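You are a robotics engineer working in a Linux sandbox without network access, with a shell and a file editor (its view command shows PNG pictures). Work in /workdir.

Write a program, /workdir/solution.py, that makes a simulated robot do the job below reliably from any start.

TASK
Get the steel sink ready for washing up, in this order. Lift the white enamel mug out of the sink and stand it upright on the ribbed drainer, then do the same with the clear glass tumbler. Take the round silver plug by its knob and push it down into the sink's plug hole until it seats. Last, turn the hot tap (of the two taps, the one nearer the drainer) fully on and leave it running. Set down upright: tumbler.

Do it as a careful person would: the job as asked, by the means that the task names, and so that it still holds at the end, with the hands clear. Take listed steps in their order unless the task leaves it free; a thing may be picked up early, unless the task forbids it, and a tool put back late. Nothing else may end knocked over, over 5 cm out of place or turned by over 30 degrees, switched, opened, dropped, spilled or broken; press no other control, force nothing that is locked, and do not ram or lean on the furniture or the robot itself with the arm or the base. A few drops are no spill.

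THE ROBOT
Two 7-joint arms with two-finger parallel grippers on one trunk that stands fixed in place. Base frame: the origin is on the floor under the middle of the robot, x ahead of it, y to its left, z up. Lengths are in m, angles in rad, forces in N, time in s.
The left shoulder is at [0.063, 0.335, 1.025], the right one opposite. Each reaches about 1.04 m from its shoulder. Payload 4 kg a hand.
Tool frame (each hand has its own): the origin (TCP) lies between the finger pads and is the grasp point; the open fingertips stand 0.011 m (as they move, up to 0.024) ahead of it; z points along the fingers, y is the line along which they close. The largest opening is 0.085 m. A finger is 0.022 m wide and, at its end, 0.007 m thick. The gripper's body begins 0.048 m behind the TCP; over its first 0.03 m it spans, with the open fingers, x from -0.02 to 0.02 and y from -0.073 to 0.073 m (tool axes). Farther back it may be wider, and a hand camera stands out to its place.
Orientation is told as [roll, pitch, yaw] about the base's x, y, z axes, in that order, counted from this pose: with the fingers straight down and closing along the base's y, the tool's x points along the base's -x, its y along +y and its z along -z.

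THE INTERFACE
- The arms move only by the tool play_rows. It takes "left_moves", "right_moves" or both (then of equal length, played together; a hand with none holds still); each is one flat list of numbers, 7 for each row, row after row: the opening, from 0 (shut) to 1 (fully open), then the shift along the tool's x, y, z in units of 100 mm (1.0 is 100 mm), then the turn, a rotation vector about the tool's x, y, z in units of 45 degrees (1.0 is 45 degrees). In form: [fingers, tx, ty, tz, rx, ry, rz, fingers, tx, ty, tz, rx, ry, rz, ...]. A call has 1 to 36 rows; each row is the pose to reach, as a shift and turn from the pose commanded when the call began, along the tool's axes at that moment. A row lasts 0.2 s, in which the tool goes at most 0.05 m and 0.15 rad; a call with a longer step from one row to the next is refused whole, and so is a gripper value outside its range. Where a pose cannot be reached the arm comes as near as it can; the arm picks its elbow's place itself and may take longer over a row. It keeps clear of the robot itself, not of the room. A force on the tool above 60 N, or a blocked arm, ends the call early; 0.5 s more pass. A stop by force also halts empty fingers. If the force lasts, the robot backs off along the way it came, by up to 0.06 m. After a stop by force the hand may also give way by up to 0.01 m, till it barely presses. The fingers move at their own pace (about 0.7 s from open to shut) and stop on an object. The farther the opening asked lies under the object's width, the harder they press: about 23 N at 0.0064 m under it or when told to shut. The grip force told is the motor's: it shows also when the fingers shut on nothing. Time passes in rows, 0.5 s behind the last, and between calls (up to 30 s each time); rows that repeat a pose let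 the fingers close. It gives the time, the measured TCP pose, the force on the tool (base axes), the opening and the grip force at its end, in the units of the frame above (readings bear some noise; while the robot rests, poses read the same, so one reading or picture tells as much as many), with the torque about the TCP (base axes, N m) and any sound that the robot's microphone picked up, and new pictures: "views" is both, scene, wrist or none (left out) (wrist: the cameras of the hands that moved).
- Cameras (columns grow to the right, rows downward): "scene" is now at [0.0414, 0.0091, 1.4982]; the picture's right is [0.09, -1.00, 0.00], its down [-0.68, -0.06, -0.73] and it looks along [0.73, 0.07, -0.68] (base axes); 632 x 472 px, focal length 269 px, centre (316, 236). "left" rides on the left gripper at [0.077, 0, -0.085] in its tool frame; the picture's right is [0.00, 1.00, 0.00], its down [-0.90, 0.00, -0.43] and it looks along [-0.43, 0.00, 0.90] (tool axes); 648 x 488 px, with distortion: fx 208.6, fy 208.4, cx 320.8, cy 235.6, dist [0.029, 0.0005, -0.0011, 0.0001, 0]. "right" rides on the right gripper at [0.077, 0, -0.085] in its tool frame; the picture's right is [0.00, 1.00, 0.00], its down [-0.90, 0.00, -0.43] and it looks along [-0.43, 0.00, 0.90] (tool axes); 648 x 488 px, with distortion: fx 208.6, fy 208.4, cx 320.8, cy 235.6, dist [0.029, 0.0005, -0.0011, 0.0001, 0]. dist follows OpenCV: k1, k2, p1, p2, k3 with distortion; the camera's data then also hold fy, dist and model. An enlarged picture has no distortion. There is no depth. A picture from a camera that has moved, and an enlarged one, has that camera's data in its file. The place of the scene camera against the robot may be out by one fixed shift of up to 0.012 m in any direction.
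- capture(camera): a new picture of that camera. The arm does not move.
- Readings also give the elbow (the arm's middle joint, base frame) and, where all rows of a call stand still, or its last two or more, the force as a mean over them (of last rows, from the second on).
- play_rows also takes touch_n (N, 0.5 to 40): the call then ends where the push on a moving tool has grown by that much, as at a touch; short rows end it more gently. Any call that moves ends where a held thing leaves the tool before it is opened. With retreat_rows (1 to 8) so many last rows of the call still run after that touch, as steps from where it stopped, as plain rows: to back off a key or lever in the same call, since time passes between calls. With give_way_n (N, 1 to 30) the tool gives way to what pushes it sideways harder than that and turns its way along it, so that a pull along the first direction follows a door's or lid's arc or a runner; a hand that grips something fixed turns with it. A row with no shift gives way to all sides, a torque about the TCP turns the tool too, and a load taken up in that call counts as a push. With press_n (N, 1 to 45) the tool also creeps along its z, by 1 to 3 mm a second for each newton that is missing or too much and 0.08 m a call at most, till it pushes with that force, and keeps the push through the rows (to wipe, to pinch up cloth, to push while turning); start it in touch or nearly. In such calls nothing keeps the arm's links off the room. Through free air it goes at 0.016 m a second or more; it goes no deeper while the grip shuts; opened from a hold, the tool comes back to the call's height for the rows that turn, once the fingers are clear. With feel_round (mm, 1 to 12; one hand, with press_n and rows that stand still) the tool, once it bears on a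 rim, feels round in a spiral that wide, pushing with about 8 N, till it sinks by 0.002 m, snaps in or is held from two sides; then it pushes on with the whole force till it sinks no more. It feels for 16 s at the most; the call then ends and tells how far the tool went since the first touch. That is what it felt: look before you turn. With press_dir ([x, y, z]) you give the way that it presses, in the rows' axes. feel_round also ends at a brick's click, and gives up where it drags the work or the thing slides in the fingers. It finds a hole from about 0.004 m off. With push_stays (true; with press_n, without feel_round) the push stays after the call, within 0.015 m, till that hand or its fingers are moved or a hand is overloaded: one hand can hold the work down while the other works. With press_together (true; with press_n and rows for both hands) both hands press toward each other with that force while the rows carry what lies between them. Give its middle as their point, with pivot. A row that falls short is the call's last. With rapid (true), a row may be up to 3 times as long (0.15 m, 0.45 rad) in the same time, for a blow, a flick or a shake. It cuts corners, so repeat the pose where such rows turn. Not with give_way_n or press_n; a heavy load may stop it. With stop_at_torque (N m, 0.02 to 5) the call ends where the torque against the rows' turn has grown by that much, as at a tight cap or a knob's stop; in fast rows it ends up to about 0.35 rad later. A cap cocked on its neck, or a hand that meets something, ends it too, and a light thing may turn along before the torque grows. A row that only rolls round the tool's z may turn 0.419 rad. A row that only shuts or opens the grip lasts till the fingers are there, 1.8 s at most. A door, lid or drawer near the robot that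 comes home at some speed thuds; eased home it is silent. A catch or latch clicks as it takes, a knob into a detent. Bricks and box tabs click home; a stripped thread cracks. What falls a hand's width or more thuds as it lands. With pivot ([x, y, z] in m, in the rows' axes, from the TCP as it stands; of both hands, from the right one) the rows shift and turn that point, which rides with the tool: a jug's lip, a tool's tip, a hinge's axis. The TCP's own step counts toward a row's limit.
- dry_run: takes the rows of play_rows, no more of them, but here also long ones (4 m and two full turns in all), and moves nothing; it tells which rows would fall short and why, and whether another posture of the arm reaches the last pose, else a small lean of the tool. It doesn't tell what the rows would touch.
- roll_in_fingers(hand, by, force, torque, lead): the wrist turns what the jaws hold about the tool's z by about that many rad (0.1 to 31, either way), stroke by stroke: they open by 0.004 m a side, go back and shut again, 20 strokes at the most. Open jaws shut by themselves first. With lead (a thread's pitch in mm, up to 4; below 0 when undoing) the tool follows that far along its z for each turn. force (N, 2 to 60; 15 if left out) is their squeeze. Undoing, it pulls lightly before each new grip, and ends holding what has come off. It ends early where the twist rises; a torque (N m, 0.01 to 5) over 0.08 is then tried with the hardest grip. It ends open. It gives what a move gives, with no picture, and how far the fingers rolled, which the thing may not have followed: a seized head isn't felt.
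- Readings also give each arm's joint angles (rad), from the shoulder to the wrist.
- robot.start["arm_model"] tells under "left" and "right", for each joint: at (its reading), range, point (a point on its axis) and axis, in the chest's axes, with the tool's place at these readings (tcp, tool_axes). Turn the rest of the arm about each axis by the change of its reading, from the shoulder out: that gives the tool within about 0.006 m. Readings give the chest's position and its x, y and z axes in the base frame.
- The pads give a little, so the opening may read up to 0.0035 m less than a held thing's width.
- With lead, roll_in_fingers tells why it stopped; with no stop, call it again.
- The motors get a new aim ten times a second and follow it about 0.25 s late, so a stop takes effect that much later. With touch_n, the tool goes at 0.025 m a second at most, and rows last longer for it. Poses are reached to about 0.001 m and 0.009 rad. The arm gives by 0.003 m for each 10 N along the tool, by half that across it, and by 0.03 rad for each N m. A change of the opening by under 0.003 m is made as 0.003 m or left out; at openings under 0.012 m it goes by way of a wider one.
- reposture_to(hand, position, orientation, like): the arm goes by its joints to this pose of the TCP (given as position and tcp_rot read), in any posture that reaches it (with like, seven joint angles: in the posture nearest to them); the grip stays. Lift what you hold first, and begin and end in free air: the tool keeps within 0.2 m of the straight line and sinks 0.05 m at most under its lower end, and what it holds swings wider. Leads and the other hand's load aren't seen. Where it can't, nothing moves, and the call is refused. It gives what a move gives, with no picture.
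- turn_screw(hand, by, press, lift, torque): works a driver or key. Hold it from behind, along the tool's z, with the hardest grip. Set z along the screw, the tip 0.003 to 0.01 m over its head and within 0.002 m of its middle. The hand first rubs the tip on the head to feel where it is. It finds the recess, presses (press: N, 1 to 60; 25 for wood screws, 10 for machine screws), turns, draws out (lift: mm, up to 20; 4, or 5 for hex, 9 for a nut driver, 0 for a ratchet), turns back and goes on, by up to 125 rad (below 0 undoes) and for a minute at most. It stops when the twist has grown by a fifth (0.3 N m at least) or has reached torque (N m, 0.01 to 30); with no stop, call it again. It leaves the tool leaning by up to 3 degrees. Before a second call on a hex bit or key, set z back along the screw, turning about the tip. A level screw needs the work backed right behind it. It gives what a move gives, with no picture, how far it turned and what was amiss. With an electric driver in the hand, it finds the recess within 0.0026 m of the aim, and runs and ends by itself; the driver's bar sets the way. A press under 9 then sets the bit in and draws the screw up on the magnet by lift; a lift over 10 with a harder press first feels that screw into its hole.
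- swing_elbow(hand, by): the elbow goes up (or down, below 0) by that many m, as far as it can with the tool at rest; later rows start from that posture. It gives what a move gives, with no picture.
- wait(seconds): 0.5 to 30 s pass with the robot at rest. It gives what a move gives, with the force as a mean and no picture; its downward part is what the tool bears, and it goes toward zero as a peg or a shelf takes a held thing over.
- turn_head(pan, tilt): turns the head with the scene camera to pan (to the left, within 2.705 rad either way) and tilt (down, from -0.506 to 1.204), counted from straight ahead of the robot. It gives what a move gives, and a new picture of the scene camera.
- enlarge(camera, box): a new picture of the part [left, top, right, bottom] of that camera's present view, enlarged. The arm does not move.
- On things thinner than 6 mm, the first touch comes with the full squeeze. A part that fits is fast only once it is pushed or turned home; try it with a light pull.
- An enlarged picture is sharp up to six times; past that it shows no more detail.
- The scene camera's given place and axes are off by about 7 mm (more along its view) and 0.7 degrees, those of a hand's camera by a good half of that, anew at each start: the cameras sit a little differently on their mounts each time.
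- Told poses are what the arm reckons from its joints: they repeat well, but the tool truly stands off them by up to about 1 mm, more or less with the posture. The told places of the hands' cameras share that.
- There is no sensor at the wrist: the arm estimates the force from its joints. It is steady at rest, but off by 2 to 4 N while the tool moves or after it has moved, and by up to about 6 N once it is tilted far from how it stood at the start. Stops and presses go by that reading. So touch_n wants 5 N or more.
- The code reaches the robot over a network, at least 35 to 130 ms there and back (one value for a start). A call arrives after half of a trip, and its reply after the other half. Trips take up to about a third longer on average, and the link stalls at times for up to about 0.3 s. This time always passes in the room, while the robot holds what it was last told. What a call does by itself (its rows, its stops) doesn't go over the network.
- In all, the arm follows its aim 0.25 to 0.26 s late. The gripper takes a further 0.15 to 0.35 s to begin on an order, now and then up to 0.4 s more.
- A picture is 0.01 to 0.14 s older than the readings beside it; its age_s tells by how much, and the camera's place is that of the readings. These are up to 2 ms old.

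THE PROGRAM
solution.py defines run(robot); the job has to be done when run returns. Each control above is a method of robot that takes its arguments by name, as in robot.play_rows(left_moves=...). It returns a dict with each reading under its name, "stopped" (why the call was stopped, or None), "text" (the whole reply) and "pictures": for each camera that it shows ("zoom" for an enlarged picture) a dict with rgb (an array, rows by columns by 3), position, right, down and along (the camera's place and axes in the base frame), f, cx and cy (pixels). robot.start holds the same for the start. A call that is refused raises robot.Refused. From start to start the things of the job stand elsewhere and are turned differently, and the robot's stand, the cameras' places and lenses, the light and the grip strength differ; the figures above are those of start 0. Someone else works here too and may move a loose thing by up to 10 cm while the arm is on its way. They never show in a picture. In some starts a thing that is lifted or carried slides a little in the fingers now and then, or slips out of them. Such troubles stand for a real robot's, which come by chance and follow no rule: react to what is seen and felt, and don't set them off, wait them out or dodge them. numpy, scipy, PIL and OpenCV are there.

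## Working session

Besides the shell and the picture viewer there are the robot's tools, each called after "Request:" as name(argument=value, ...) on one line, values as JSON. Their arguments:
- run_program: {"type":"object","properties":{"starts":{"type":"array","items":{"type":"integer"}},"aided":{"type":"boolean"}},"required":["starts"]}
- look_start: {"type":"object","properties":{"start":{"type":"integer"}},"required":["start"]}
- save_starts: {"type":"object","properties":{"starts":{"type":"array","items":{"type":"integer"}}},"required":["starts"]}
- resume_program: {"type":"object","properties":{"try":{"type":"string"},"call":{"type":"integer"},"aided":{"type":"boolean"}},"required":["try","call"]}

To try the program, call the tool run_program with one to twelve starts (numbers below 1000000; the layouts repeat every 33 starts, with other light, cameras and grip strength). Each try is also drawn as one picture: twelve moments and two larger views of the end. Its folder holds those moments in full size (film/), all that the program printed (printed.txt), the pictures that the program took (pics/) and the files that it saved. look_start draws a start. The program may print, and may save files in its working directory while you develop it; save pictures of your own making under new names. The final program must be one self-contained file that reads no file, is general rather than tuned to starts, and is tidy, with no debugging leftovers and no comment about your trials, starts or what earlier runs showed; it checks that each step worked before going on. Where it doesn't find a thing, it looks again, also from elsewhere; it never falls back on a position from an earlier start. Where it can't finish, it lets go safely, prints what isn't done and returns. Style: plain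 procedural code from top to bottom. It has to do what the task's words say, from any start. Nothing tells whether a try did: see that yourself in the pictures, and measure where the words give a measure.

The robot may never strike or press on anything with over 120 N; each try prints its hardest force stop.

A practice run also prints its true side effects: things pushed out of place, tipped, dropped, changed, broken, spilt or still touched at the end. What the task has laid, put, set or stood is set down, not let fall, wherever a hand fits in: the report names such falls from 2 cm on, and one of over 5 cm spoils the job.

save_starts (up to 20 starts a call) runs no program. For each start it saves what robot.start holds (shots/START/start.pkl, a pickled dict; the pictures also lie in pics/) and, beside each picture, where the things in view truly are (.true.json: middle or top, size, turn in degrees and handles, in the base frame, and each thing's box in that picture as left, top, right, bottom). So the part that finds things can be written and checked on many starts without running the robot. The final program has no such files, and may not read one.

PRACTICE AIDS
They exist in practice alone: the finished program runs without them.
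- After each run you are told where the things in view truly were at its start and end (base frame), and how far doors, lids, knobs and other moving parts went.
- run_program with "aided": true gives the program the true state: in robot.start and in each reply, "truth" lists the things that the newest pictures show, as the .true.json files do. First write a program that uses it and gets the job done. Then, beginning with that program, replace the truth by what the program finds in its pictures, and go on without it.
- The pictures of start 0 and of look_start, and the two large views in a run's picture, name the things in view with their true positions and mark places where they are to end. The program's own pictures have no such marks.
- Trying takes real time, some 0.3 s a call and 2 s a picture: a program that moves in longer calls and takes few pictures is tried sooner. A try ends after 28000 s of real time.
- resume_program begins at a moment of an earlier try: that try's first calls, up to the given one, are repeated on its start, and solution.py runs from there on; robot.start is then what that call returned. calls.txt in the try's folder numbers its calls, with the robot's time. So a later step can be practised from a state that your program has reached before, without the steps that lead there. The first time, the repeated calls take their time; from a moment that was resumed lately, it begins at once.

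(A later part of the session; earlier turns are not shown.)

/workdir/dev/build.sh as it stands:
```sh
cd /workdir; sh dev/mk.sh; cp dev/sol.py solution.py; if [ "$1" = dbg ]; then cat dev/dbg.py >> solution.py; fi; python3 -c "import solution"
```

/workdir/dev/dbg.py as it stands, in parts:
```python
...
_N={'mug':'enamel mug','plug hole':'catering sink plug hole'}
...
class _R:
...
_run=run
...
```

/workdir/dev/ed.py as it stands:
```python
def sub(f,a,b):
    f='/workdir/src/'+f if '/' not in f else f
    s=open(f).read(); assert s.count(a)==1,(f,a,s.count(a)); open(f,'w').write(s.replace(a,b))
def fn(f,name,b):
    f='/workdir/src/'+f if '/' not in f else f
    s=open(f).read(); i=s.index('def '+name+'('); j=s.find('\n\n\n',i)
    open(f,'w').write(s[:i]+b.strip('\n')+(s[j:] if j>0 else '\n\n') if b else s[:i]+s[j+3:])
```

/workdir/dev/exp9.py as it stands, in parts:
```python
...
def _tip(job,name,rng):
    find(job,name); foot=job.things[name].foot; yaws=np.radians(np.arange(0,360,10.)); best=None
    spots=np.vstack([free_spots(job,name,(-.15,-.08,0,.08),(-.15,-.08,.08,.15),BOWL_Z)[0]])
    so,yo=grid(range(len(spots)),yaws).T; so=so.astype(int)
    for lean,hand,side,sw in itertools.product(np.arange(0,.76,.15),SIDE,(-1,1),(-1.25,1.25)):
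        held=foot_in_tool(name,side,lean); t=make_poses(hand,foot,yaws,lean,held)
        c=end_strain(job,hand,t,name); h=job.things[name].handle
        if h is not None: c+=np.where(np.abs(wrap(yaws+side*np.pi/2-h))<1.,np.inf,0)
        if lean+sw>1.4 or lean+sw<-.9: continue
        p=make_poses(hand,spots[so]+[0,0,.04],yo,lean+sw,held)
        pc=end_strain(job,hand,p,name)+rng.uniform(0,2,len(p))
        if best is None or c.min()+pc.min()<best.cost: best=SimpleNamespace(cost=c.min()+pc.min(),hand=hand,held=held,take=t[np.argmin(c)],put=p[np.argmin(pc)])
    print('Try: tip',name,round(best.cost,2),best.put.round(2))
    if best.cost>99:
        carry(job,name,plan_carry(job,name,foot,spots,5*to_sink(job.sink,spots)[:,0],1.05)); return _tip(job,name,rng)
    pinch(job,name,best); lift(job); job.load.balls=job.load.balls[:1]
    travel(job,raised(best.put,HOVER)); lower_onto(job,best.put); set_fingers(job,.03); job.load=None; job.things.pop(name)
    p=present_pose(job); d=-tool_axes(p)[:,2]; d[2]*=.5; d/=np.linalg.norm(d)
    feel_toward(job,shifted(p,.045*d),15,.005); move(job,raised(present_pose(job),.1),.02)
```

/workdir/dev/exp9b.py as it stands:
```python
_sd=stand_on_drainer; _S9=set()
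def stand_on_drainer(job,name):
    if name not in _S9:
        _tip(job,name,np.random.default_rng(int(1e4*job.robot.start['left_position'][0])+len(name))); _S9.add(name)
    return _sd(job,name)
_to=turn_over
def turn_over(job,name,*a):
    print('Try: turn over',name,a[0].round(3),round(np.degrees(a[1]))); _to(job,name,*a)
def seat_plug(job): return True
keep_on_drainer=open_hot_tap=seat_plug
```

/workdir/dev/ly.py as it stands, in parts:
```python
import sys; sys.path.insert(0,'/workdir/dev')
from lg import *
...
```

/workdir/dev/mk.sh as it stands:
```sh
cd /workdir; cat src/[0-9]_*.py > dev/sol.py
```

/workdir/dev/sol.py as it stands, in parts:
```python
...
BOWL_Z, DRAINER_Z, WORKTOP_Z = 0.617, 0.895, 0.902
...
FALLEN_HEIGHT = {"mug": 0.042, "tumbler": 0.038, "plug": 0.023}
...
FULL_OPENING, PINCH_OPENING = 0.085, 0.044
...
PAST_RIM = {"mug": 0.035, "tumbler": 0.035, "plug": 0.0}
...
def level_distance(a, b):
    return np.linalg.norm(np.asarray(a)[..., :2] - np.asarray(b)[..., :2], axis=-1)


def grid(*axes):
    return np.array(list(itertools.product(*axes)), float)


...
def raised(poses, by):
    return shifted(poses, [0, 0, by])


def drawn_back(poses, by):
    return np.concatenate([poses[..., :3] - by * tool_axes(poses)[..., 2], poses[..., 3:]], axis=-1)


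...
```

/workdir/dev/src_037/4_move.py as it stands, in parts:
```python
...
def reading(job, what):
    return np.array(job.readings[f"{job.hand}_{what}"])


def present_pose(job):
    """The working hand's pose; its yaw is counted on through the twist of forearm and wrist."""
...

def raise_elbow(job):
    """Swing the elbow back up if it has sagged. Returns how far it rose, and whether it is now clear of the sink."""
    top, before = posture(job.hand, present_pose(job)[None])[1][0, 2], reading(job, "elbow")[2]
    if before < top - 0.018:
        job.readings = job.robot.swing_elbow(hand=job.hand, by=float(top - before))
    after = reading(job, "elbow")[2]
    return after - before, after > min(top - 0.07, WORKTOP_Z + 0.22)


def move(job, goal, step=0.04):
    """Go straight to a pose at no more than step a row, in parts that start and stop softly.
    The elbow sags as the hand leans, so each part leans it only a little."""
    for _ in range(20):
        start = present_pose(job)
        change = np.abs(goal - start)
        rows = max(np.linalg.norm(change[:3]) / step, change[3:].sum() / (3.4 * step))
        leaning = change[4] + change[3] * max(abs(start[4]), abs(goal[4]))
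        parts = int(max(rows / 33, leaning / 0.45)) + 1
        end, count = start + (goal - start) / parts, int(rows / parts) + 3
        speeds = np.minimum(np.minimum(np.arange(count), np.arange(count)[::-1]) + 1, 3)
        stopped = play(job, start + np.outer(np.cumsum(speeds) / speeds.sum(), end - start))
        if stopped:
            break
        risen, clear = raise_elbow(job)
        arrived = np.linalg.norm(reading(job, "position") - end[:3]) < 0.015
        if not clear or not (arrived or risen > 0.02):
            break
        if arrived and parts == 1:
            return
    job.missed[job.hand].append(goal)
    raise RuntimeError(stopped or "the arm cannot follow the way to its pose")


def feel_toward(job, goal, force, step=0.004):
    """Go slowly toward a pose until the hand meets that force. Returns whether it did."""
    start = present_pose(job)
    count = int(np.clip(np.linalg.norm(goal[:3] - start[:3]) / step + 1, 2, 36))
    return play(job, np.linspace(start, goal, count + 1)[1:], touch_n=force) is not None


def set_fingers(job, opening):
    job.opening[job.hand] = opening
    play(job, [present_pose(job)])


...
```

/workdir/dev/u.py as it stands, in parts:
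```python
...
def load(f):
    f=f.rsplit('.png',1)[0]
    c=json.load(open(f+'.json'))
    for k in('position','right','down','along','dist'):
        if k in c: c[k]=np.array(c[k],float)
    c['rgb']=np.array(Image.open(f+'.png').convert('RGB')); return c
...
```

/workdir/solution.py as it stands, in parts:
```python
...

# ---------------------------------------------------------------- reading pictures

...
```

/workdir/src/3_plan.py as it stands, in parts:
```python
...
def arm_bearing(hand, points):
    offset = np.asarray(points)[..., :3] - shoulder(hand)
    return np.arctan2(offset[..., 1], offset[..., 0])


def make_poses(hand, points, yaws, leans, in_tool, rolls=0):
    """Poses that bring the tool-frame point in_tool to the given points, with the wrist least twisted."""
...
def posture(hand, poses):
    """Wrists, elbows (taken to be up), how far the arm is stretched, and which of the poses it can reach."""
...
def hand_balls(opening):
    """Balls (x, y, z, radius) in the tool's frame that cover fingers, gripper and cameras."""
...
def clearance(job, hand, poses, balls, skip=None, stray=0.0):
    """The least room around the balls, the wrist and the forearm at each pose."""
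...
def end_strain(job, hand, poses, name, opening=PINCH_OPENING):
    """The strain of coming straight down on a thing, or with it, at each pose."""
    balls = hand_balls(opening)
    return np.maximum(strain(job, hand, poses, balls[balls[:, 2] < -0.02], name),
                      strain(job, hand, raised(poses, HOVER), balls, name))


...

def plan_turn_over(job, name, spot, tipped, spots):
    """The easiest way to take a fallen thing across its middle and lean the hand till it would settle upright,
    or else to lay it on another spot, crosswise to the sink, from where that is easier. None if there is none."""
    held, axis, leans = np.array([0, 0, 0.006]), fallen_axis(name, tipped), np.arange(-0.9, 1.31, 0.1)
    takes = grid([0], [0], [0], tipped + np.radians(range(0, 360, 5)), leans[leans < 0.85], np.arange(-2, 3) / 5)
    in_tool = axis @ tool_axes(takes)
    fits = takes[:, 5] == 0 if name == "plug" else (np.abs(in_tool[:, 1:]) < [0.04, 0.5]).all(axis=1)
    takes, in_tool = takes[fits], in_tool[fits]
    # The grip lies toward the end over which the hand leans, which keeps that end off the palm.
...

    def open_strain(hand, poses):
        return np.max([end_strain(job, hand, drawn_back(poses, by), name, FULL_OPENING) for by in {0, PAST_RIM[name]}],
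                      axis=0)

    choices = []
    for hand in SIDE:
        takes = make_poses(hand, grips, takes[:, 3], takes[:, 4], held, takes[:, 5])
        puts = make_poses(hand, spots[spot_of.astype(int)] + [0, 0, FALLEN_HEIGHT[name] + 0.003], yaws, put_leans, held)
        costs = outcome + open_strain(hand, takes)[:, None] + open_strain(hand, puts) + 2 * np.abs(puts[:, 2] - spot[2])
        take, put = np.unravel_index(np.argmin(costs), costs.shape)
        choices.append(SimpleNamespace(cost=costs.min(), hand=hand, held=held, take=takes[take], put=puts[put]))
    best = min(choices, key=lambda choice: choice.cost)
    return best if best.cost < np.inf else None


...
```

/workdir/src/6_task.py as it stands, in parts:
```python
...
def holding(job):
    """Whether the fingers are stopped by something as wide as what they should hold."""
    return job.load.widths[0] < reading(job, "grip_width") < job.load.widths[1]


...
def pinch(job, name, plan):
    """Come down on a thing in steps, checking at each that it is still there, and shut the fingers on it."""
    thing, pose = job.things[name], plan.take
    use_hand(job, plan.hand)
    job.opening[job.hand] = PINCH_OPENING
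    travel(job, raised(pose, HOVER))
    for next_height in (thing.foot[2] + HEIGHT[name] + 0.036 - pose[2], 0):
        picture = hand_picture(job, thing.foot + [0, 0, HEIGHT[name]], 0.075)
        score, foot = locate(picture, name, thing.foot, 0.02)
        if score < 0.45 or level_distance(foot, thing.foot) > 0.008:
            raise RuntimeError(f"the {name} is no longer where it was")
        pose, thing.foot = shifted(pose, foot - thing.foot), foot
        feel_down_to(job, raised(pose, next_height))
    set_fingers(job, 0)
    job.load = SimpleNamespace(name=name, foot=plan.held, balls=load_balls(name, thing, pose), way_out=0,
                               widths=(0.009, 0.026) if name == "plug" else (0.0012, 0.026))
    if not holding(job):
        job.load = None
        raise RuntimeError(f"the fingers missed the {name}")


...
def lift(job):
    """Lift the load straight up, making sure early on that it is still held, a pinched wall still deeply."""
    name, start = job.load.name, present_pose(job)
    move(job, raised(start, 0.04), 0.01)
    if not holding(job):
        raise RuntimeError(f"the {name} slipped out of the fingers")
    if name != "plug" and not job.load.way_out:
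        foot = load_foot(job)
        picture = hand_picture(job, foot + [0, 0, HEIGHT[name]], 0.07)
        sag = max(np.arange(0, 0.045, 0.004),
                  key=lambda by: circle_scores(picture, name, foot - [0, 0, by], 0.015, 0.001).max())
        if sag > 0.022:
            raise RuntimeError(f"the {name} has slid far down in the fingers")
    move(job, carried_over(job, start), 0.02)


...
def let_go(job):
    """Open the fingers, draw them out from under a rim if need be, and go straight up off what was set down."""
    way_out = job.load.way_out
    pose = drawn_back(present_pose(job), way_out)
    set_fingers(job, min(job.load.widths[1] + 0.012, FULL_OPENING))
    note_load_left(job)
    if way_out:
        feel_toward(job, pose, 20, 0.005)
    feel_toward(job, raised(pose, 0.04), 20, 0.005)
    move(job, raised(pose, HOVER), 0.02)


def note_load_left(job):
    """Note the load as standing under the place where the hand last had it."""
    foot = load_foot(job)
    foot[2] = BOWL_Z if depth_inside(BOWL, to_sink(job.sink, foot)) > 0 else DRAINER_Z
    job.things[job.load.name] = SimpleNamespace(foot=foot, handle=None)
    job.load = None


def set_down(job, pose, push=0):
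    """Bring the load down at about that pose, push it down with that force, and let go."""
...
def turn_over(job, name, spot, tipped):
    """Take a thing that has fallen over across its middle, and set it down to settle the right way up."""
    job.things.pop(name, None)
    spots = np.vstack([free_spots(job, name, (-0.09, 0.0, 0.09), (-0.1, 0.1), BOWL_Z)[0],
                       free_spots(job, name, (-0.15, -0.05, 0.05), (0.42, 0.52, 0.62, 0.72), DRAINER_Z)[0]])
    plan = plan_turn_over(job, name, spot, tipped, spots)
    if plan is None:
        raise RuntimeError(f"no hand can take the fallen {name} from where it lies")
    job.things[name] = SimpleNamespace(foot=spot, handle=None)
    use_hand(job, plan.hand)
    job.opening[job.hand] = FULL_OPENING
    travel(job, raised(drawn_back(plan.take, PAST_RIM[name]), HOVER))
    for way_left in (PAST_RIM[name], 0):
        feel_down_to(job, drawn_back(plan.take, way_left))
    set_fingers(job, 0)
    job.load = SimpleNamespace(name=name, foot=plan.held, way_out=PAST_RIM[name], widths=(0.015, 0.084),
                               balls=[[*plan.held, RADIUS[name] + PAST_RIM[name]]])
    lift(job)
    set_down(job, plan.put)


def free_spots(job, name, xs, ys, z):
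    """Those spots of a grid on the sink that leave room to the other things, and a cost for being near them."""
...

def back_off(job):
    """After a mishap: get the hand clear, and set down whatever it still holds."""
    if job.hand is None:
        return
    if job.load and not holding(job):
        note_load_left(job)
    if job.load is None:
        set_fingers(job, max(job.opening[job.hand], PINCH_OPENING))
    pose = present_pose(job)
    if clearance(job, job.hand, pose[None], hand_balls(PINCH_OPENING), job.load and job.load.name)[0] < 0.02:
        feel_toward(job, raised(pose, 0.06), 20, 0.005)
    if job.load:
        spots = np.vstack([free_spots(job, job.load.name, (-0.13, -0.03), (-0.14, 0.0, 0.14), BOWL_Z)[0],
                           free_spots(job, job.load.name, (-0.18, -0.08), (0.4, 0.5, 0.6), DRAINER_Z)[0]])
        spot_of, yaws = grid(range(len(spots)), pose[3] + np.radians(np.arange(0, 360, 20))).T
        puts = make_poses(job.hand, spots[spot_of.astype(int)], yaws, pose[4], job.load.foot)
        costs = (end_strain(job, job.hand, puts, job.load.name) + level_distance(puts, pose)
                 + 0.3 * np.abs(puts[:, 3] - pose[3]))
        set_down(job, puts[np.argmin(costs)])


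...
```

```bash
cd /workdir && cat > /tmp/e.py <<'EOF'
import sys; sys.path.insert(0,'/workdir/dev')
from ed import *
fn('4_move.py','raise_elbow','''
def elbow_sag(job):
    """How far the elbow is under the place that the routes are planned for."""
    return posture(job.hand, present_pose(job)[None])[1][0, 2] - reading(job, "elbow")[2]


def raise_elbow(job):
    """Swing the elbow back up if it has sagged. Returns how far it rose."""
    sag = elbow_sag(job)
    if sag > 0.018:
        job.readings = job.robot.swing_elbow(hand=job.hand, by=float(sag))
    return sag - elbow_sag(job)
''')
sub('4_move.py','''        risen, clear = raise_elbow(job)
''','''        risen = raise_elbow(job)
        clear = elbow_sag(job) < 0.07 or reading(job, "elbow")[2] > WORKTOP_Z + 0.22
''')
fn('6_task.py','back_off','''
def put_aside(job):
    """Set the load down on the handiest free spot."""
    name, pose = job.load.name, present_pose(job)
    spots = np.vstack([free_spots(job, name, (-0.13, -0.03), (-0.14, 0.0, 0.14), BOWL_Z)[0],
                       free_spots(job, name, (-0.18, -0.08), (0.4, 0.5, 0.6), DRAINER_Z)[0]])
    if job.load.across:
        spots[:, 2] += FALLEN_HEIGHT[name]
    spot_of, yaws = grid(range(len(spots)), pose[3] + np.radians(np.arange(0, 360, 20))).T
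    puts = make_poses(job.hand, spots[spot_of.astype(int)], yaws, pose[4], job.load.foot)
    costs = end_strain(job, job.hand, puts, name) + level_distance(puts, pose) + 0.3 * np.abs(puts[:, 3] - pose[3])
    if np.isinf(costs.min()):
        raise RuntimeError(f"there is no room to put the {name} aside")
    set_down(job, puts[np.argmin(costs)])


def back_off(job):
    """After a mishap: get the hand clear and the elbow up, and set down whatever is still held."""
    if job.hand is None:
        return
    if job.load and not holding(job):
        note_load_left(job)
    if job.load is None:
        set_fingers(job, max(job.opening[job.hand], PINCH_OPENING))
    pose = present_pose(job)
    if clearance(job, job.hand, pose[None], hand_balls(PINCH_OPENING), job.load and job.load.name)[0] < 0.02:
        feel_toward(job, raised(pose, 0.06), 20, 0.005)
    for height in np.arange(reading(job, "position")[2] + 0.1, 1.2, 0.1):
        if elbow_sag(job) < 0.05 or feel_toward(job, raised(pose, height - pose[2]), 20, 0.005):
            break
        raise_elbow(job)
    if job.load:
        put_aside(job)
''')
sub('6_task.py','way_out=0,','across=False,')
sub('6_task.py','way_out=PAST_RIM[name],','across=True,')
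sub('6_task.py','not job.load.way_out','not job.load.across')
sub('6_task.py','    way_out = job.load.way_out\n','    way_out = PAST_RIM[job.load.name] if job.load.across else 0\n')
sub('3_plan.py','''
    def open_strain(hand, poses):
        return np.max([end_strain(job, hand, drawn_back(poses, by), name, FULL_OPENING) for by in {0, PAST_RIM[name]}],
                      axis=0)

''','')
sub('3_plan.py','''        costs = outcome + open_strain(hand, takes)[:, None] + open_strain(hand, puts) + 2 * np.abs(puts[:, 2] - spot[2])
''','''        costs = (outcome + across_strain(job, hand, takes, name)[:, None] + across_strain(job, hand, puts, name)
                 + 2 * np.abs(puts[:, 2] - spot[2]))
''')
sub('3_plan.py','def plan_turn_over(','''def across_strain(job, hand, poses, name):
    """The strain of getting the open fingers round a whole thing, or off it, at each pose.
    A hand that leans far out of the arm's plane drags the elbow down."""
    sideways = np.abs(np.sin(poses[:, 4]) * np.sin(poses[:, 3] - arm_bearing(hand, poses)))
    ends = [end_strain(job, hand, drawn_back(poses, by), name, FULL_OPENING) for by in {0, PAST_RIM[name]}]
    return np.max(ends, axis=0) + 4 * np.maximum(sideways - 0.35, 0)


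def plan_turn_over(''')
EOF
python3 /tmp/e.py; sh dev/mk.sh; cd dev; python3 ly4.py plug | tr '|' '\n' | grep -c NONE & python3 ly4.py mug; wait; cd ..; grep -h "swing" runs/03[67]*/log.txt | awk '{d=$6-$8; if (d>0.03) print}' | cut -c1-170 | head; grep -h -A3 "set_fingers 0.03 " runs/039_start0/log.txt | grep -v use_hand | cut -c1-200
```

```text
mug 10s 6.5 3.3D | 0.6 | 5.4 0.5 | 2.0D | 1.2D | 2.4 | 6.0 0.8 | 1.7 | 6.5 0.8 | 0.8 | 1.9D | 1.6 | 2.4D | 2.9D | 1.5D | 2.1 | 2.3D | 1.7D | 4.0D | 0.8 | 1.2 | 1.4 | 2.0D | 0.7 | 2.0 | 0.5 | 1.3 | 1.3 | 0.5 | 2.9D | 0.9 | 1.2D | 0.9 | 1.7 | 2.2D
0
  128 set_fingers 0.03 -> None at [ 0.6344 -0.1198  0.6875 -1.3966 -0.646  -0.007 ] F [ 1.1 -1.5  1.2] w 0.03 el 1.166 q [-0.8  1.  -0.9]
  131 feel_toward [ 0.6413 -0.1567  0.7124 -1.3966 -0.646  -0.007 ] 15 0.005 -> False at [ 0.6414 -0.1567  0.7123 -1.3966 -0.646  -0.007 ] F [1.8 0.6 1. ] w 0.03 el 1.18 q [-0.7  1.1 -0.9]
  142 set_fingers 0.085 -> None at [ 0.6398 -0.1476  1.0643 -0.0066  0.148   0.002 ] F [-0.1 -0.8  0.6] w 0.0853 el 1.3631 q [-0.   1.5 -0.3]
--
  292 set_fingers 0.03 -> None at [ 0.6177 -0.2362  0.7015  1.5766 -0.503  -0.005 ] F [ 1.  -1.6  1.6] w 0.03 el 1.192 q [0.7 1.1 0.7]
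  295 feel_toward [ 0.6172 -0.2029  0.7318  1.5766 -0.503  -0.005 ] 15 0.005 -> False at [ 0.6178 -0.2032  0.7318  1.5766 -0.503  -0.005 ] F [ 0.5 -2.7  2.7] w 0.03 el 1.2012 q [0.7 1.2 0.7]
  306 set_fingers 0.085 -> None at [ 0.6393 -0.1465  1.0642 -0.0086  0.148   0.    ] F [-1.2 -1.2 -0.3] w 0.0853 el 1.362 q [ 0.1  1.5 -0.4]
```

```bash
cd /workdir && sed -i 's/d\[2\]\*=.5/d[2]*=.15/; s/\.045\*d/.055*d/' dev/exp9.py && python3 - <<'EOF'
import sys; sys.path.insert(0,'dev')
from ed import *
sub('/workdir/dev/exp9b.py','''        _tip(job,name,np.random.default_rng(int(1e4*job.robot.start['left_position'][0])+len(name))); _S9.add(name)
''','''        rng=np.random.default_rng(int(1e4*job.robot.start['left_position'][0])+len(name))
        for _ in range(3):
            _tip(job,name,rng); _S9.add(name); job.robot.capture(camera='scene'); job.robot.capture(camera=job.hand)
            if _T[_N.get(name,name)]['tilt']>45: break
''')
EOF
sh dev/build.sh dbg; cat dev/exp9.py dev/exp9b.py >> solution.py
```

```text
(no output)
```

Request:
run_program(starts=[14,26,12,31], aided=true)

```text
start 14: the program ran to its end; ended at 741 s after 419 calls; force stops 0; side effects: dirty glass tipped; dirty glass was not pressed home; picture: runs/040_start14/film.png
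truly, at the start (base frame, m): enamel mug middle [0.6, -0.251, 0.657], turned -106.0 degrees; catering sink drainer top [0.725, 0.296, 0.895], turned -90.0 degrees; tumbler middle [0.88, -0.48, 0.663], turned -65.0 degrees; plug middle [0.556, 0.066, 0.908], turned 15.0 degrees; catering sink plug hole top [0.73, -0.277, 0.617], turned -90.0 degrees; hot tap head middle [0.99, -0.187, 1.073], turned to 0.0 degrees (shut 0.0, open 85.0)
truly, at the end (base frame, m): enamel mug middle [0.778, 0.255, 0.935], turned 97.0 degrees; catering sink drainer top [0.725, 0.296, 0.895], turned -90.0 degrees; tumbler middle [0.656, -0.35, 0.655], turned 141.0 degrees; plug middle [0.556, 0.066, 0.908], turned 15.0 degrees; catering sink plug hole top [0.73, -0.277, 0.617], turned -90.0 degrees; hot tap head middle [0.99, -0.187, 1.073], turned to 0.0 degrees (shut 0.0, open 85.0)
truly, parts that move: hot tap head turns from 0 (shut) to 85 (open) degrees: 0 at the start, 0 to 0 on the way, 0 at the end; cold tap head turns from 0 (shut) to 85 (open) degrees: 0 at the start, 0 to 0 on the way, 0 at the end
Try: tip mug 0.2 [ 0.61 -0.2   0.68 -1.75 -0.5   0.  ]
Try: turn over mug [ 0.675 -0.198  0.617] 270
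Trouble: stopped in row 5 (right hand): the held thing left the tool; the commanded pose is now the measured one.
Try: turn over mug [ 0.7   -0.196  0.617] 286
Try: tip tumbler 0.18 [ 0.8  -0.28  0.68 -2.27 -0.5   0.  ]
Trouble: the tumbler met something on its way down.
Trouble: the tumbler is not to be seen standing anywhere.
Trouble: the tumbler is not to be seen standing anywhere.
Trouble: the tumbler is not to be seen standing anywhere.
Trouble: the tumbler is not to be seen standing anywhere.
Trouble: the tumbler is not to be seen standing anywhere.
Trouble: the tumbler is not to be seen standing anywhere.
Trouble: the tumbler is not to be seen standing anywhere.
Trouble: the tumbler is not to be seen standing anywhere.
Trouble: the tumbler is not to be seen standing anywhere.
Not done: stand the tumbler on the drainer; seat the plug; see that mug and tumbler still stand on the drainer; turn the hot tap fully on

start 26: the program ran to its end; ended at 578 s after 286 calls; force stops 0; side effects: none; picture: runs/040_start26/film.png
truly, at the start (base frame, m): enamel mug middle [0.597, -0.048, 0.657], turned 116.0 degrees; catering sink drainer top [0.725, 0.445, 0.895], turned -90.0 degrees; tumbler middle [0.82, -0.355, 0.663], turned -114.0 degrees; plug middle [0.739, 0.226, 0.908], turned -65.0 degrees; catering sink plug hole top [0.73, -0.128, 0.617], turned -90.0 degrees; hot tap head middle [0.99, -0.038, 1.073], turned to 0.0 degrees (shut 0.0, open 85.0)
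truly, at the end (base frame, m): enamel mug middle [0.777, 0.443, 0.935], turned 144.0 degrees; catering sink drainer top [0.725, 0.445, 0.895], turned -90.0 degrees; tumbler middle [0.596, 0.352, 0.941], turned -34.0 degrees; plug middle [0.739, 0.226, 0.908], turned -65.0 degrees; catering sink plug hole top [0.73, -0.128, 0.617], turned -90.0 degrees; hot tap head middle [0.99, -0.038, 1.073], turned to 0.0 degrees (shut 0.0, open 85.0)
truly, parts that move: hot tap head turns from 0 (shut) to 85 (open) degrees: 0 at the start, 0 to 0 on the way, 0 at the end; cold tap head turns from 0 (shut) to 85 (open) degrees: 0 at the start, 0 to 0 on the way, 0 at the end
Try: tip mug 0.15 [ 0.61 -0.12  0.68 -0.52 -0.5   0.  ]
Try: turn over mug [ 0.613 -0.093  0.617] 332
Try: tip tumbler 0.15 [ 0.73 -0.19  0.68  2.44 -0.5   0.  ]
Try: turn over tumbler [ 0.75  -0.173  0.617] 146

start 12: the program ran to its end; ended at 649 s after 334 calls; force stops 0; side effects: none; picture: runs/040_start12/film.png
truly, at the start (base frame, m): enamel mug middle [0.686, 0.534, 0.657], turned -42.0 degrees; catering sink drainer top [0.339, 0.757, 0.895], turned -45.0 degrees; tumbler middle [0.595, 0.382, 0.663], turned -94.0 degrees; plug middle [0.267, 0.542, 0.908], turned -98.0 degrees; catering sink plug hole top [0.748, 0.355, 0.617], turned -45.0 degrees; hot tap head middle [0.868, 0.603, 1.073], turned to 0.0 degrees (shut 0.0, open 85.0)
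truly, at the end (base frame, m): enamel mug middle [0.516, 0.747, 0.935], turned -39.0 degrees; catering sink drainer top [0.339, 0.757, 0.895], turned -45.0 degrees; tumbler middle [0.317, 0.833, 0.941], turned -158.0 degrees; plug middle [0.267, 0.542, 0.908], turned -98.0 degrees; catering sink plug hole top [0.748, 0.355, 0.617], turned -45.0 degrees; hot tap head middle [0.868, 0.603, 1.073], turned to 0.0 degrees (shut 0.0, open 85.0)
truly, parts that move: hot tap head turns from 0 (shut) to 85 (open) degrees: 0 at the start, 0 to 0 on the way, 0 at the end; cold tap head turns from 0 (shut) to 85 (open) degrees: 0 at the start, 0 to 0 on the way, 0 at the end
Try: tip mug 0.52 [ 0.7   0.19  0.68  1.75 -0.5   0.  ]
Trouble: the mug is no longer where it was.
Try: tip mug 0.38 [ 0.73  0.46  0.67 -1.75 -0.65  0.  ]
Try: turn over mug [0.703 0.455 0.617] 282
Try: tip tumbler 0.16 [0.86 0.34 0.67 0.   1.25 0.  ]
Trouble: the tumbler has slid far down in the fingers.
Try: tip tumbler 0.16 [0.86 0.34 0.67 0.   1.25 0.  ]
Try: turn over tumbler [0.886 0.353 0.617] 152
Trouble: stopped in row 6 (left hand): the held thing left the tool; the commanded pose is now the measured one.
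Try: turn over tumbler [0.886 0.38  0.617] 152

start 31: the program ran to its end; ended at 525 s after 295 calls; force stops 0; side effects: none; picture: runs/040_start31/film.png
truly, at the start (base frame, m): enamel mug middle [0.611, -0.462, 0.657], turned 42.0 degrees; tumbler middle [0.298, -0.555, 0.663], turned 96.0 degrees; plug middle [0.875, -0.054, 0.908], turned -80.0 degrees; catering sink plug hole top [0.568, -0.535, 0.617], turned -135.0 degrees; hot tap head middle [0.815, -0.656, 1.073], turned to 0.0 degrees (shut 0.0, open 85.0)
truly, at the end (base frame, m): enamel mug middle [0.849, -0.235, 0.935], turned 77.0 degrees; catering sink drainer top [0.969, -0.127, 0.895], turned -135.0 degrees; tumbler middle [0.734, -0.124, 0.941], turned -105.0 degrees; plug middle [0.875, -0.054, 0.908], turned -80.0 degrees; catering sink plug hole top [0.568, -0.535, 0.617], turned -135.0 degrees; hot tap head middle [0.815, -0.656, 1.073], turned to 0.0 degrees (shut 0.0, open 85.0)
truly, parts that move: hot tap head turns from 0 (shut) to 85 (open) degrees: 0 at the start, 0 to 0 on the way, 0 at the end; cold tap head turns from 0 (shut) to 85 (open) degrees: 0 at the start, 0 to 0 on the way, 0 at the end
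Try: tip mug 0.09 [ 0.53 -0.54  0.67  0.52 -0.8   0.  ]
Try: tip mug 0.13 [ 0.55 -0.55  0.67  1.57 -0.65  0.  ]
Try: turn over mug [ 0.507 -0.526  0.617] 40
Try: tip tumbler 0.15 [ 0.44 -0.43  0.68  0.52 -0.65  0.  ]
Try: turn over tumbler [ 0.461 -0.447  0.617] 36
```

```bash
cd /workdir && sh dev/build.sh dbg; grep -c leant runs/040_*/log.txt
```

```text
runs/040_start12/log.txt:0
runs/040_start14/log.txt:0
runs/040_start26/log.txt:0
runs/040_start31/log.txt:2
```

```bash
cd /workdir && grep -B1 -A1 leant runs/040_start31/log.txt | cut -c1-190; for r in 14 12; do echo; grep -B9 "^Trouble: stopped in row" runs/040_start$r/log.txt | grep -v -E "use_hand|! call|Trouble" | cut -c1-190; done
```

```text
  94 set_fingers 0.03 -> None at [ 0.5282 -0.5383  0.6796  0.5216 -0.802  -0.005 ] F [-0.9  1.5  0.7] w 0.0301 el 1.0821 q [0.6 1.6 0.5]
  ! call 57 ['the right wrist leant on something, up to 43 N']
  97 feel_toward [ 0.5752 -0.5109  0.6875  0.5216 -0.802  -0.005 ] 15 0.005 -> False at [ 0.5723 -0.5142  0.687   0.5216 -0.808   0.005 ] F [-0.6  1.8  0. ] w 0.0301 el 1.0179 q [0.6 1.9 0.6
  ! call 58 ['the right wrist leant on something, up to 34 N']
  ! call 59 ['taken']

Try: turn over mug [ 0.675 -0.198  0.617] 270
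  217 plan_turn_over mug [ 0.6747 -0.1977  0.617 ] 4.712 arr(16, 3) -> {cost=0.9183 hand=right held=[0.    0.    0.006] take=[ 0.6747 -0.2104  0.6649 -1.5708 -0.4     0.    ] put=[ 0.8184 -0
  228 feel_toward [ 0.6747 -0.224   0.6971 -1.5708 -0.4     0.    ] 7 0.005 -> False at [ 0.6742 -0.2245  0.6971 -1.5676 -0.396   0.005 ] F [ 0.7 -0.7  1.8] w 0.0847 el 1.1859 q [-0.9  1.1 -
  231 feel_toward [ 0.6747 -0.2104  0.6649 -1.5708 -0.4     0.    ] 7 0.005 -> False at [ 0.6748 -0.2106  0.6647 -1.5696 -0.405   0.002 ] F [-2.6  0.3  0.4] w 0.0847 el 1.1632 q [-0.9  1.  -
  232 set_fingers 0 -> None at [ 0.6748 -0.2106  0.6651 -1.5696 -0.405   0.    ] F [-2.8  0.   0.4] w 0.0821 el 1.1632 q [-0.9  1.  -1. ]
    carry 128 234 [0.6752, -0.2106, 0.7046] 0.0821 32.9
    carry 129 236 [0.6743, -0.2102, 0.7557] 0.0 24.6

  430 fit_lying_vessel tumbler dict_values([namespa (pic#231, pic#233) [0.8884 0.3539 0.617 ] 0.02 -> (0.7548, [0.8864 0.3527 0.617 ], 2.653) 
Try: turn over tumbler [0.886 0.353 0.617] 152
  430 plan_turn_over tumbler [0.8864 0.3527 0.617 ] 2.653 arr(14, 3) -> {cost=1.534 hand=left held=[0.    0.    0.006] take=[ 0.8732  0.3575  0.6607  2.4784 -0.4    -0.4   ] put=[ 0.8777  0.
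  446 feel_toward [ 0.8549  0.3545  0.6904  2.4784 -0.4    -0.4   ] 7 0.005 -> False at [ 0.8548  0.3548  0.6897  2.4836 -0.401  -0.396 ] F [-0.4  1.7  1.3] w 0.0851 el 1.155 q [-0.5  0.3 -2
  448 feel_toward [ 0.8732  0.3575  0.6607  2.4784 -0.4    -0.4   ] 7 0.005 -> False at [ 0.8729  0.3573  0.6603  2.4766 -0.4    -0.403 ] F [0.5 0.1 1.7] w 0.0851 el 1.1188 q [-0.4  0.3 -2.3
  450 set_fingers 0 -> None at [ 0.8734  0.3572  0.6608  2.4766 -0.401  -0.403 ] F [ 1.4 -0.3  2.2] w 0.0759 el 1.1188 q [-0.4  0.3 -2.3]
    carry 241 452 [0.8791, 0.3565, 0.7126] 0.0136 2.4
```

Request:
run_program(starts=[240,139,262], aided=true)

```text
start 240: the program ran to its end; ended at 375 s after 188 calls; force stops 0; side effects: none; picture: runs/041_start240/film.png
truly, at the start (base frame, m): enamel mug middle [0.872, -0.13, 0.657], turned 19.0 degrees; catering sink drainer top [0.725, 0.345, 0.895], turned -90.0 degrees; tumbler middle [0.783, -0.282, 0.663], turned -44.0 degrees; plug middle [0.607, 0.319, 0.908], turned 131.0 degrees; catering sink plug hole top [0.73, -0.228, 0.617], turned -90.0 degrees; hot tap head middle [0.99, -0.138, 1.073], turned to 0.0 degrees (shut 0.0, open 85.0)
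truly, at the end (base frame, m): enamel mug middle [0.72, 0.195, 0.935], turned 50.0 degrees; catering sink drainer top [0.725, 0.345, 0.895], turned -90.0 degrees; tumbler middle [0.561, 0.176, 0.941], turned -23.0 degrees; plug middle [0.729, -0.227, 0.63], turned 92.0 degrees; catering sink plug hole top [0.73, -0.228, 0.617], turned -90.0 degrees; hot tap head middle [0.99, -0.138, 1.073], turned to 85.0 degrees (shut 0.0, open 85.0)
truly, parts that move: hot tap head turns from 0 (shut) to 85 (open) degrees: 0 at the start, 0 to 85 on the way, 85 at the end; cold tap head turns from 0 (shut) to 85 (open) degrees: 0 at the start, 0 to 0 on the way, 0 at the end

start 139: the program ran to its end; ended at 394 s after 196 calls; force stops 0; side effects: none; picture: runs/041_start139/film.png
truly, at the start (base frame, m): enamel mug middle [0.659, 0.002, 0.657], turned -96.0 degrees; catering sink drainer top [0.725, 0.445, 0.895], turned -90.0 degrees; tumbler middle [0.835, -0.172, 0.663], turned 1.0 degrees; plug middle [0.635, 0.264, 0.908], turned 146.0 degrees; catering sink plug hole top [0.73, -0.128, 0.617], turned -90.0 degrees; hot tap head middle [0.99, -0.038, 1.073], turned to 0.0 degrees (shut 0.0, open 85.0)
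truly, at the end (base frame, m): enamel mug middle [0.609, 0.472, 0.935], turned -46.0 degrees; catering sink drainer top [0.725, 0.445, 0.895], turned -90.0 degrees; tumbler middle [0.759, 0.397, 0.941], turned 20.0 degrees; plug middle [0.729, -0.127, 0.63], turned 108.0 degrees; catering sink plug hole top [0.73, -0.128, 0.617], turned -90.0 degrees; hot tap head middle [0.99, -0.038, 1.073], turned to 85.0 degrees (shut 0.0, open 85.0)
truly, parts that move: hot tap head turns from 0 (shut) to 85 (open) degrees: 0 at the start, 0 to 85 on the way, 85 at the end; cold tap head turns from 0 (shut) to 85 (open) degrees: 0 at the start, 0 to 0 on the way, 0 at the end
Trouble: the mug is no longer where it was.

start 262: the program ran to its end; ended at 312 s after 169 calls; force stops 0; side effects: none; picture: runs/041_start262/film.png
truly, at the start (base frame, m): enamel mug middle [0.611, -0.462, 0.657], turned 42.0 degrees; catering sink drainer top [0.969, -0.127, 0.895], turned -135.0 degrees; tumbler middle [0.298, -0.555, 0.663], turned 96.0 degrees; plug middle [0.875, -0.054, 0.908], turned -80.0 degrees; catering sink plug hole top [0.568, -0.535, 0.617], turned -135.0 degrees; hot tap head middle [0.815, -0.656, 1.073], turned to 0.0 degrees (shut 0.0, open 85.0)
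truly, at the end (base frame, m): enamel mug middle [0.852, -0.236, 0.935], turned 65.0 degrees; catering sink drainer top [0.969, -0.127, 0.895], turned -135.0 degrees; tumbler middle [0.736, -0.125, 0.941], turned -120.0 degrees; plug middle [0.568, -0.534, 0.63], turned -69.0 degrees; catering sink plug hole top [0.568, -0.535, 0.617], turned -135.0 degrees; hot tap head middle [0.815, -0.656, 1.073], turned to 85.0 degrees (shut 0.0, open 85.0)
truly, parts that move: hot tap head turns from 0 (shut) to 85 (open) degrees: 0 at the start, 0 to 85 on the way, 85 at the end; cold tap head turns from 0 (shut) to 85 (open) degrees: 0 at the start, 0 to 0 on the way, 0 at the end
```

```bash
cd /workdir && grep -c leant runs/041_*/log.txt; grep -h plan_turn_over runs/041_*/log.txt | cut -c1-240; cat dev/exp7.py
```

```text
runs/041_start139/log.txt:0
runs/041_start240/log.txt:0
runs/041_start262/log.txt:0

_sp=seat_plug; _nb=neighbours; _S={'set':False,'blind':0}
def neighbours(job,name,within):
    if _S['blind']>0: _S['blind']-=1; return []
    return _nb(job,name,within)
def seat_plug(job):
    if not _S['set']:

        find(job,'plug'); p=job.things['plug'].foot
        v=min(('mug','tumbler'),key=lambda o:level_distance(job.things[o].foot,p*[.85,.85,1])); find(job,v)
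        old=job.things[v]
        spots=p-0.1*bearing(np.arctan2(p[1],p[0])+np.linspace(-.6,.6,7))
        plan=plan_carry(job,v,old.foot,spots,np.abs(np.linspace(-.6,.6,7)),.6)
        print('Try: crowd with',v,plan is not None)
        if plan: carry(job,v,plan); job.things[v]=old; _S['blind']=1
        _S['set']=True
    return _sp(job)
_ease=ease
def ease(job,name): print('Try: ease',name); _ease(job,name)
```

Request:
save_starts(starts=[240,139])

```text
shots/240: start.pkl, pics/000_scene.true.json, pics/000_right.true.json, pics/000_left.true.json
shots/139: start.pkl, pics/000_scene.true.json, pics/000_right.true.json, pics/000_left.true.json
```

```bash
cd /workdir && ls -d runs/*start139 runs/*start262; tail -n2 runs/037_start240/calls.txt runs/023_start139/calls.txt; grep -l "resum\|start.pkl" dev/exp*.py; grep -n -m3 -B1 -A3 "left the tool" runs/023_start139/log.txt | cut -c1-160; sed -n '78,84p' runs/037_start240/calls.txt
```

```text
runs/023_start139
runs/024_start139
runs/025_start139
runs/032_start262
runs/041_start139
runs/041_start262
==> runs/037_start240/calls.txt <==
274 493.9 s play_rows
275 496.9 s play_rows

==> runs/023_start139/calls.txt <==
337 593.5 s play_rows
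338 596.5 s play_rows
121-  292 set_fingers 0 -> None at [ 0.6362  0.2643  0.9301 -0.1746  0.002  -0.    ] F [ 0.  -1.1  1.5] w 0.0207 el 1.3281
122:  ! call 158 ['stopped in row 7 (left hand): the held thing left the tool; the commanded pose is now the measured one']
123-    carry 158 294 [0.6363, 0.2648, 0.97] 0.0 22.7
124:Trying again: stopped in row 7 (left hand): the held thing left the tool; the commanded pose is now the measured one.
125-  295 set_fingers 0.044 -> None at [ 0.6363  0.2649  0.9703 -0.1746  0.002   0.002 ] F [-0.4 -0.7 -1.2] w 0.0435 el 1.3371
126-  299 set_fingers 0.085 -> None at [ 0.5594  0.2654  1.0867 -0.0106 -0.     -0.003 ] F [ 0.7 -0.5  0.1] w 0.0847 el 1.3941
127-  299 locate pic#162 plug [0.6364 0.2649 0.895 ] 0.03 -> (0.87, [0.6364 0.2642 0.895 ]) 
--
137-    carry 170 310 [0.5665, 0.2144, 1.031] 0.0201 28.1
138:  ! call 171 ['heard: thud', 'stopped in row 8 (left hand): the held thing left the tool; the commanded pose is now the measured one']
139-    carry 171 312 [0.5847, 0.0906, 0.9436] 0.0 23.0
140-Trying again: stopped in row 8 (left hand): the held thing left the tool; the commanded pose is now the measured one.
141-  314 set_fingers 0.044 -> None at [ 0.5844  0.0901  0.9437 -0.2846 -0.      0.    ] F [-0.7 -0.2  0.6] w 0.0439 el 1.3349
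78 135.6 s play_rows
79 137.6 s play_rows
80 137.7 s enlarge
81 140.0 s play_rows
82 141.4 s play_rows
83 143.3 s play_rows
84 144.7 s play_rows
```

```bash
cd /workdir && cat > dev/exp10.py <<'EOF'

def run(robot):
    r=_R(robot); s0=pickle.load(open('/workdir/shots/%d/start.pkl'%_START,'rb'))
    r.start={**s0,**robot.start,'head pan, tilt':s0['head pan, tilt']}
    global camera_mount,clear_the_view
    cm=camera_mount; camera_mount=lambda s,h:cm(s0,h)
    def clear_the_view(job): _J[0]=job
    try: _run(r)
    finally: pickle.dump(_L,open('log.pkl','wb'))
EOF
python3 - <<'EOF'
import pickle,base64,zlib,numpy as np
for n in (240,139):
    s=pickle.load(open(f'/workdir/shots/{n}/start.pkl','rb'))
    for p in s['pictures'].values(): p['rgb']=np.zeros_like(p['rgb'])
    t=open('/workdir/dev/exp10.py').read().replace("pickle.load(open('/workdir/shots/%d/start.pkl'%_START,'rb'))","pickle.loads(__import__('zlib').decompress(__import__('base64').b64decode(%r)))"%base64.b64encode(zlib.compress(pickle.dumps(s))))
    open(f'/workdir/dev/exp10_{n}.py','w').write(t)
EOF
sh dev/build.sh dbg; cat dev/exp10_240.py >> solution.py
```

```text
(no output)
```

Request:
resume_program(try="037_start240", call=275)

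```text
start 240: the program ran to its end; ended at 995 s after 245 calls; force stops 0; side effects: none; picture: runs/043_start240/film.png
truly, at the start (base frame, m): enamel mug middle [0.872, -0.13, 0.657], turned 19.0 degrees; catering sink drainer top [0.725, 0.345, 0.895], turned -90.0 degrees; tumbler middle [0.783, -0.282, 0.663], turned -44.0 degrees; plug middle [0.607, 0.319, 0.908], turned 131.0 degrees; catering sink plug hole top [0.73, -0.228, 0.617], turned -90.0 degrees; hot tap head middle [0.99, -0.138, 1.073], turned to 0.0 degrees (shut 0.0, open 85.0)
truly, at the end (base frame, m): enamel mug middle [0.676, 0.208, 0.935], turned 89.0 degrees; catering sink drainer top [0.725, 0.345, 0.895], turned -90.0 degrees; tumbler middle [0.556, 0.506, 0.941], turned -31.0 degrees; plug middle [0.728, -0.227, 0.63], turned 88.0 degrees; catering sink plug hole top [0.73, -0.228, 0.617], turned -90.0 degrees; hot tap head middle [0.99, -0.138, 1.073], turned to 85.0 degrees (shut 0.0, open 85.0)
truly, parts that move: hot tap head turns from 0 (shut) to 85 (open) degrees: 0 at the start, 0 to 85 on the way, 85 at the end; cold tap head turns from 0 (shut) to 85 (open) degrees: 0 at the start, 0 to 0 on the way, 0 at the end
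```

```bash
cd /workdir && sh dev/build.sh dbg; cat dev/exp10_139.py >> solution.py
```

```text
(no output)
```

Request:
resume_program(try="023_start139", call=338)

```text
start 139: the program ran to its end; ended at 1518 s after 533 calls; force stops 0; side effects: sink drain1 plug was not pressed home; picture: runs/044_start139/film.png
truly, at the start (base frame, m): enamel mug middle [0.659, 0.002, 0.657], turned -96.0 degrees; catering sink drainer top [0.725, 0.445, 0.895], turned -90.0 degrees; tumbler middle [0.835, -0.172, 0.663], turned 1.0 degrees; plug middle [0.635, 0.264, 0.908], turned 146.0 degrees; catering sink plug hole top [0.73, -0.128, 0.617], turned -90.0 degrees; hot tap head middle [0.99, -0.038, 1.073], turned to 0.0 degrees (shut 0.0, open 85.0)
truly, at the end (base frame, m): enamel mug middle [0.608, 0.476, 0.935], turned -45.0 degrees; catering sink drainer top [0.725, 0.445, 0.895], turned -90.0 degrees; tumbler middle [0.759, 0.399, 0.941], turned 30.0 degrees; plug middle [0.836, 0.59, 0.912], turned -103.0 degrees; catering sink plug hole top [0.73, -0.128, 0.617], turned -90.0 degrees; hot tap head middle [0.99, -0.038, 1.073], turned to 0.0 degrees (shut 0.0, open 85.0)
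truly, parts that move: hot tap head turns from 0 (shut) to 85 (open) degrees: 0 at the start, 0 to 0 on the way, 0 at the end; cold tap head turns from 0 (shut) to 85 (open) degrees: 0 at the start, 0 to 0 on the way, 0 at the end
Trouble: stopped in row 7 (right hand): the held thing left the tool; the commanded pose is now the measured one.
Trouble: the plug slipped out of the fingers.
Trouble: the plug is not to be seen anywhere.
Trouble: the plug is not to be seen anywhere.
Trouble: the plug is not to be seen anywhere.
Trouble: the plug is not to be seen anywhere.
Trouble: the plug is not to be seen anywhere.
Trouble: the plug is not to be seen anywhere.
Trouble: the plug is not to be seen anywhere.
Not done: seat the plug; see that mug and tumbler still stand on the drainer; turn the hot tap fully on
```

```bash
cd /workdir && sh dev/build.sh; grep -c leant runs/04[23]_*/log.txt; grep -h plan_turn_over runs/04[23]_*/log.txt | cut -c1-250
```

```text
0
  631 plan_turn_over mug [ 0.8003 -0.206   0.617 ] 4.747 arr(11, 3) -> {cost=2.807 hand=right held=[0.    0.    0.006] take=[ 0.7993 -0.2099  0.665  -1.5359 -0.1     0.2   ] put=[0.6728 0.1894 0.9416 0.6981 1.3    0.    ]} 
```

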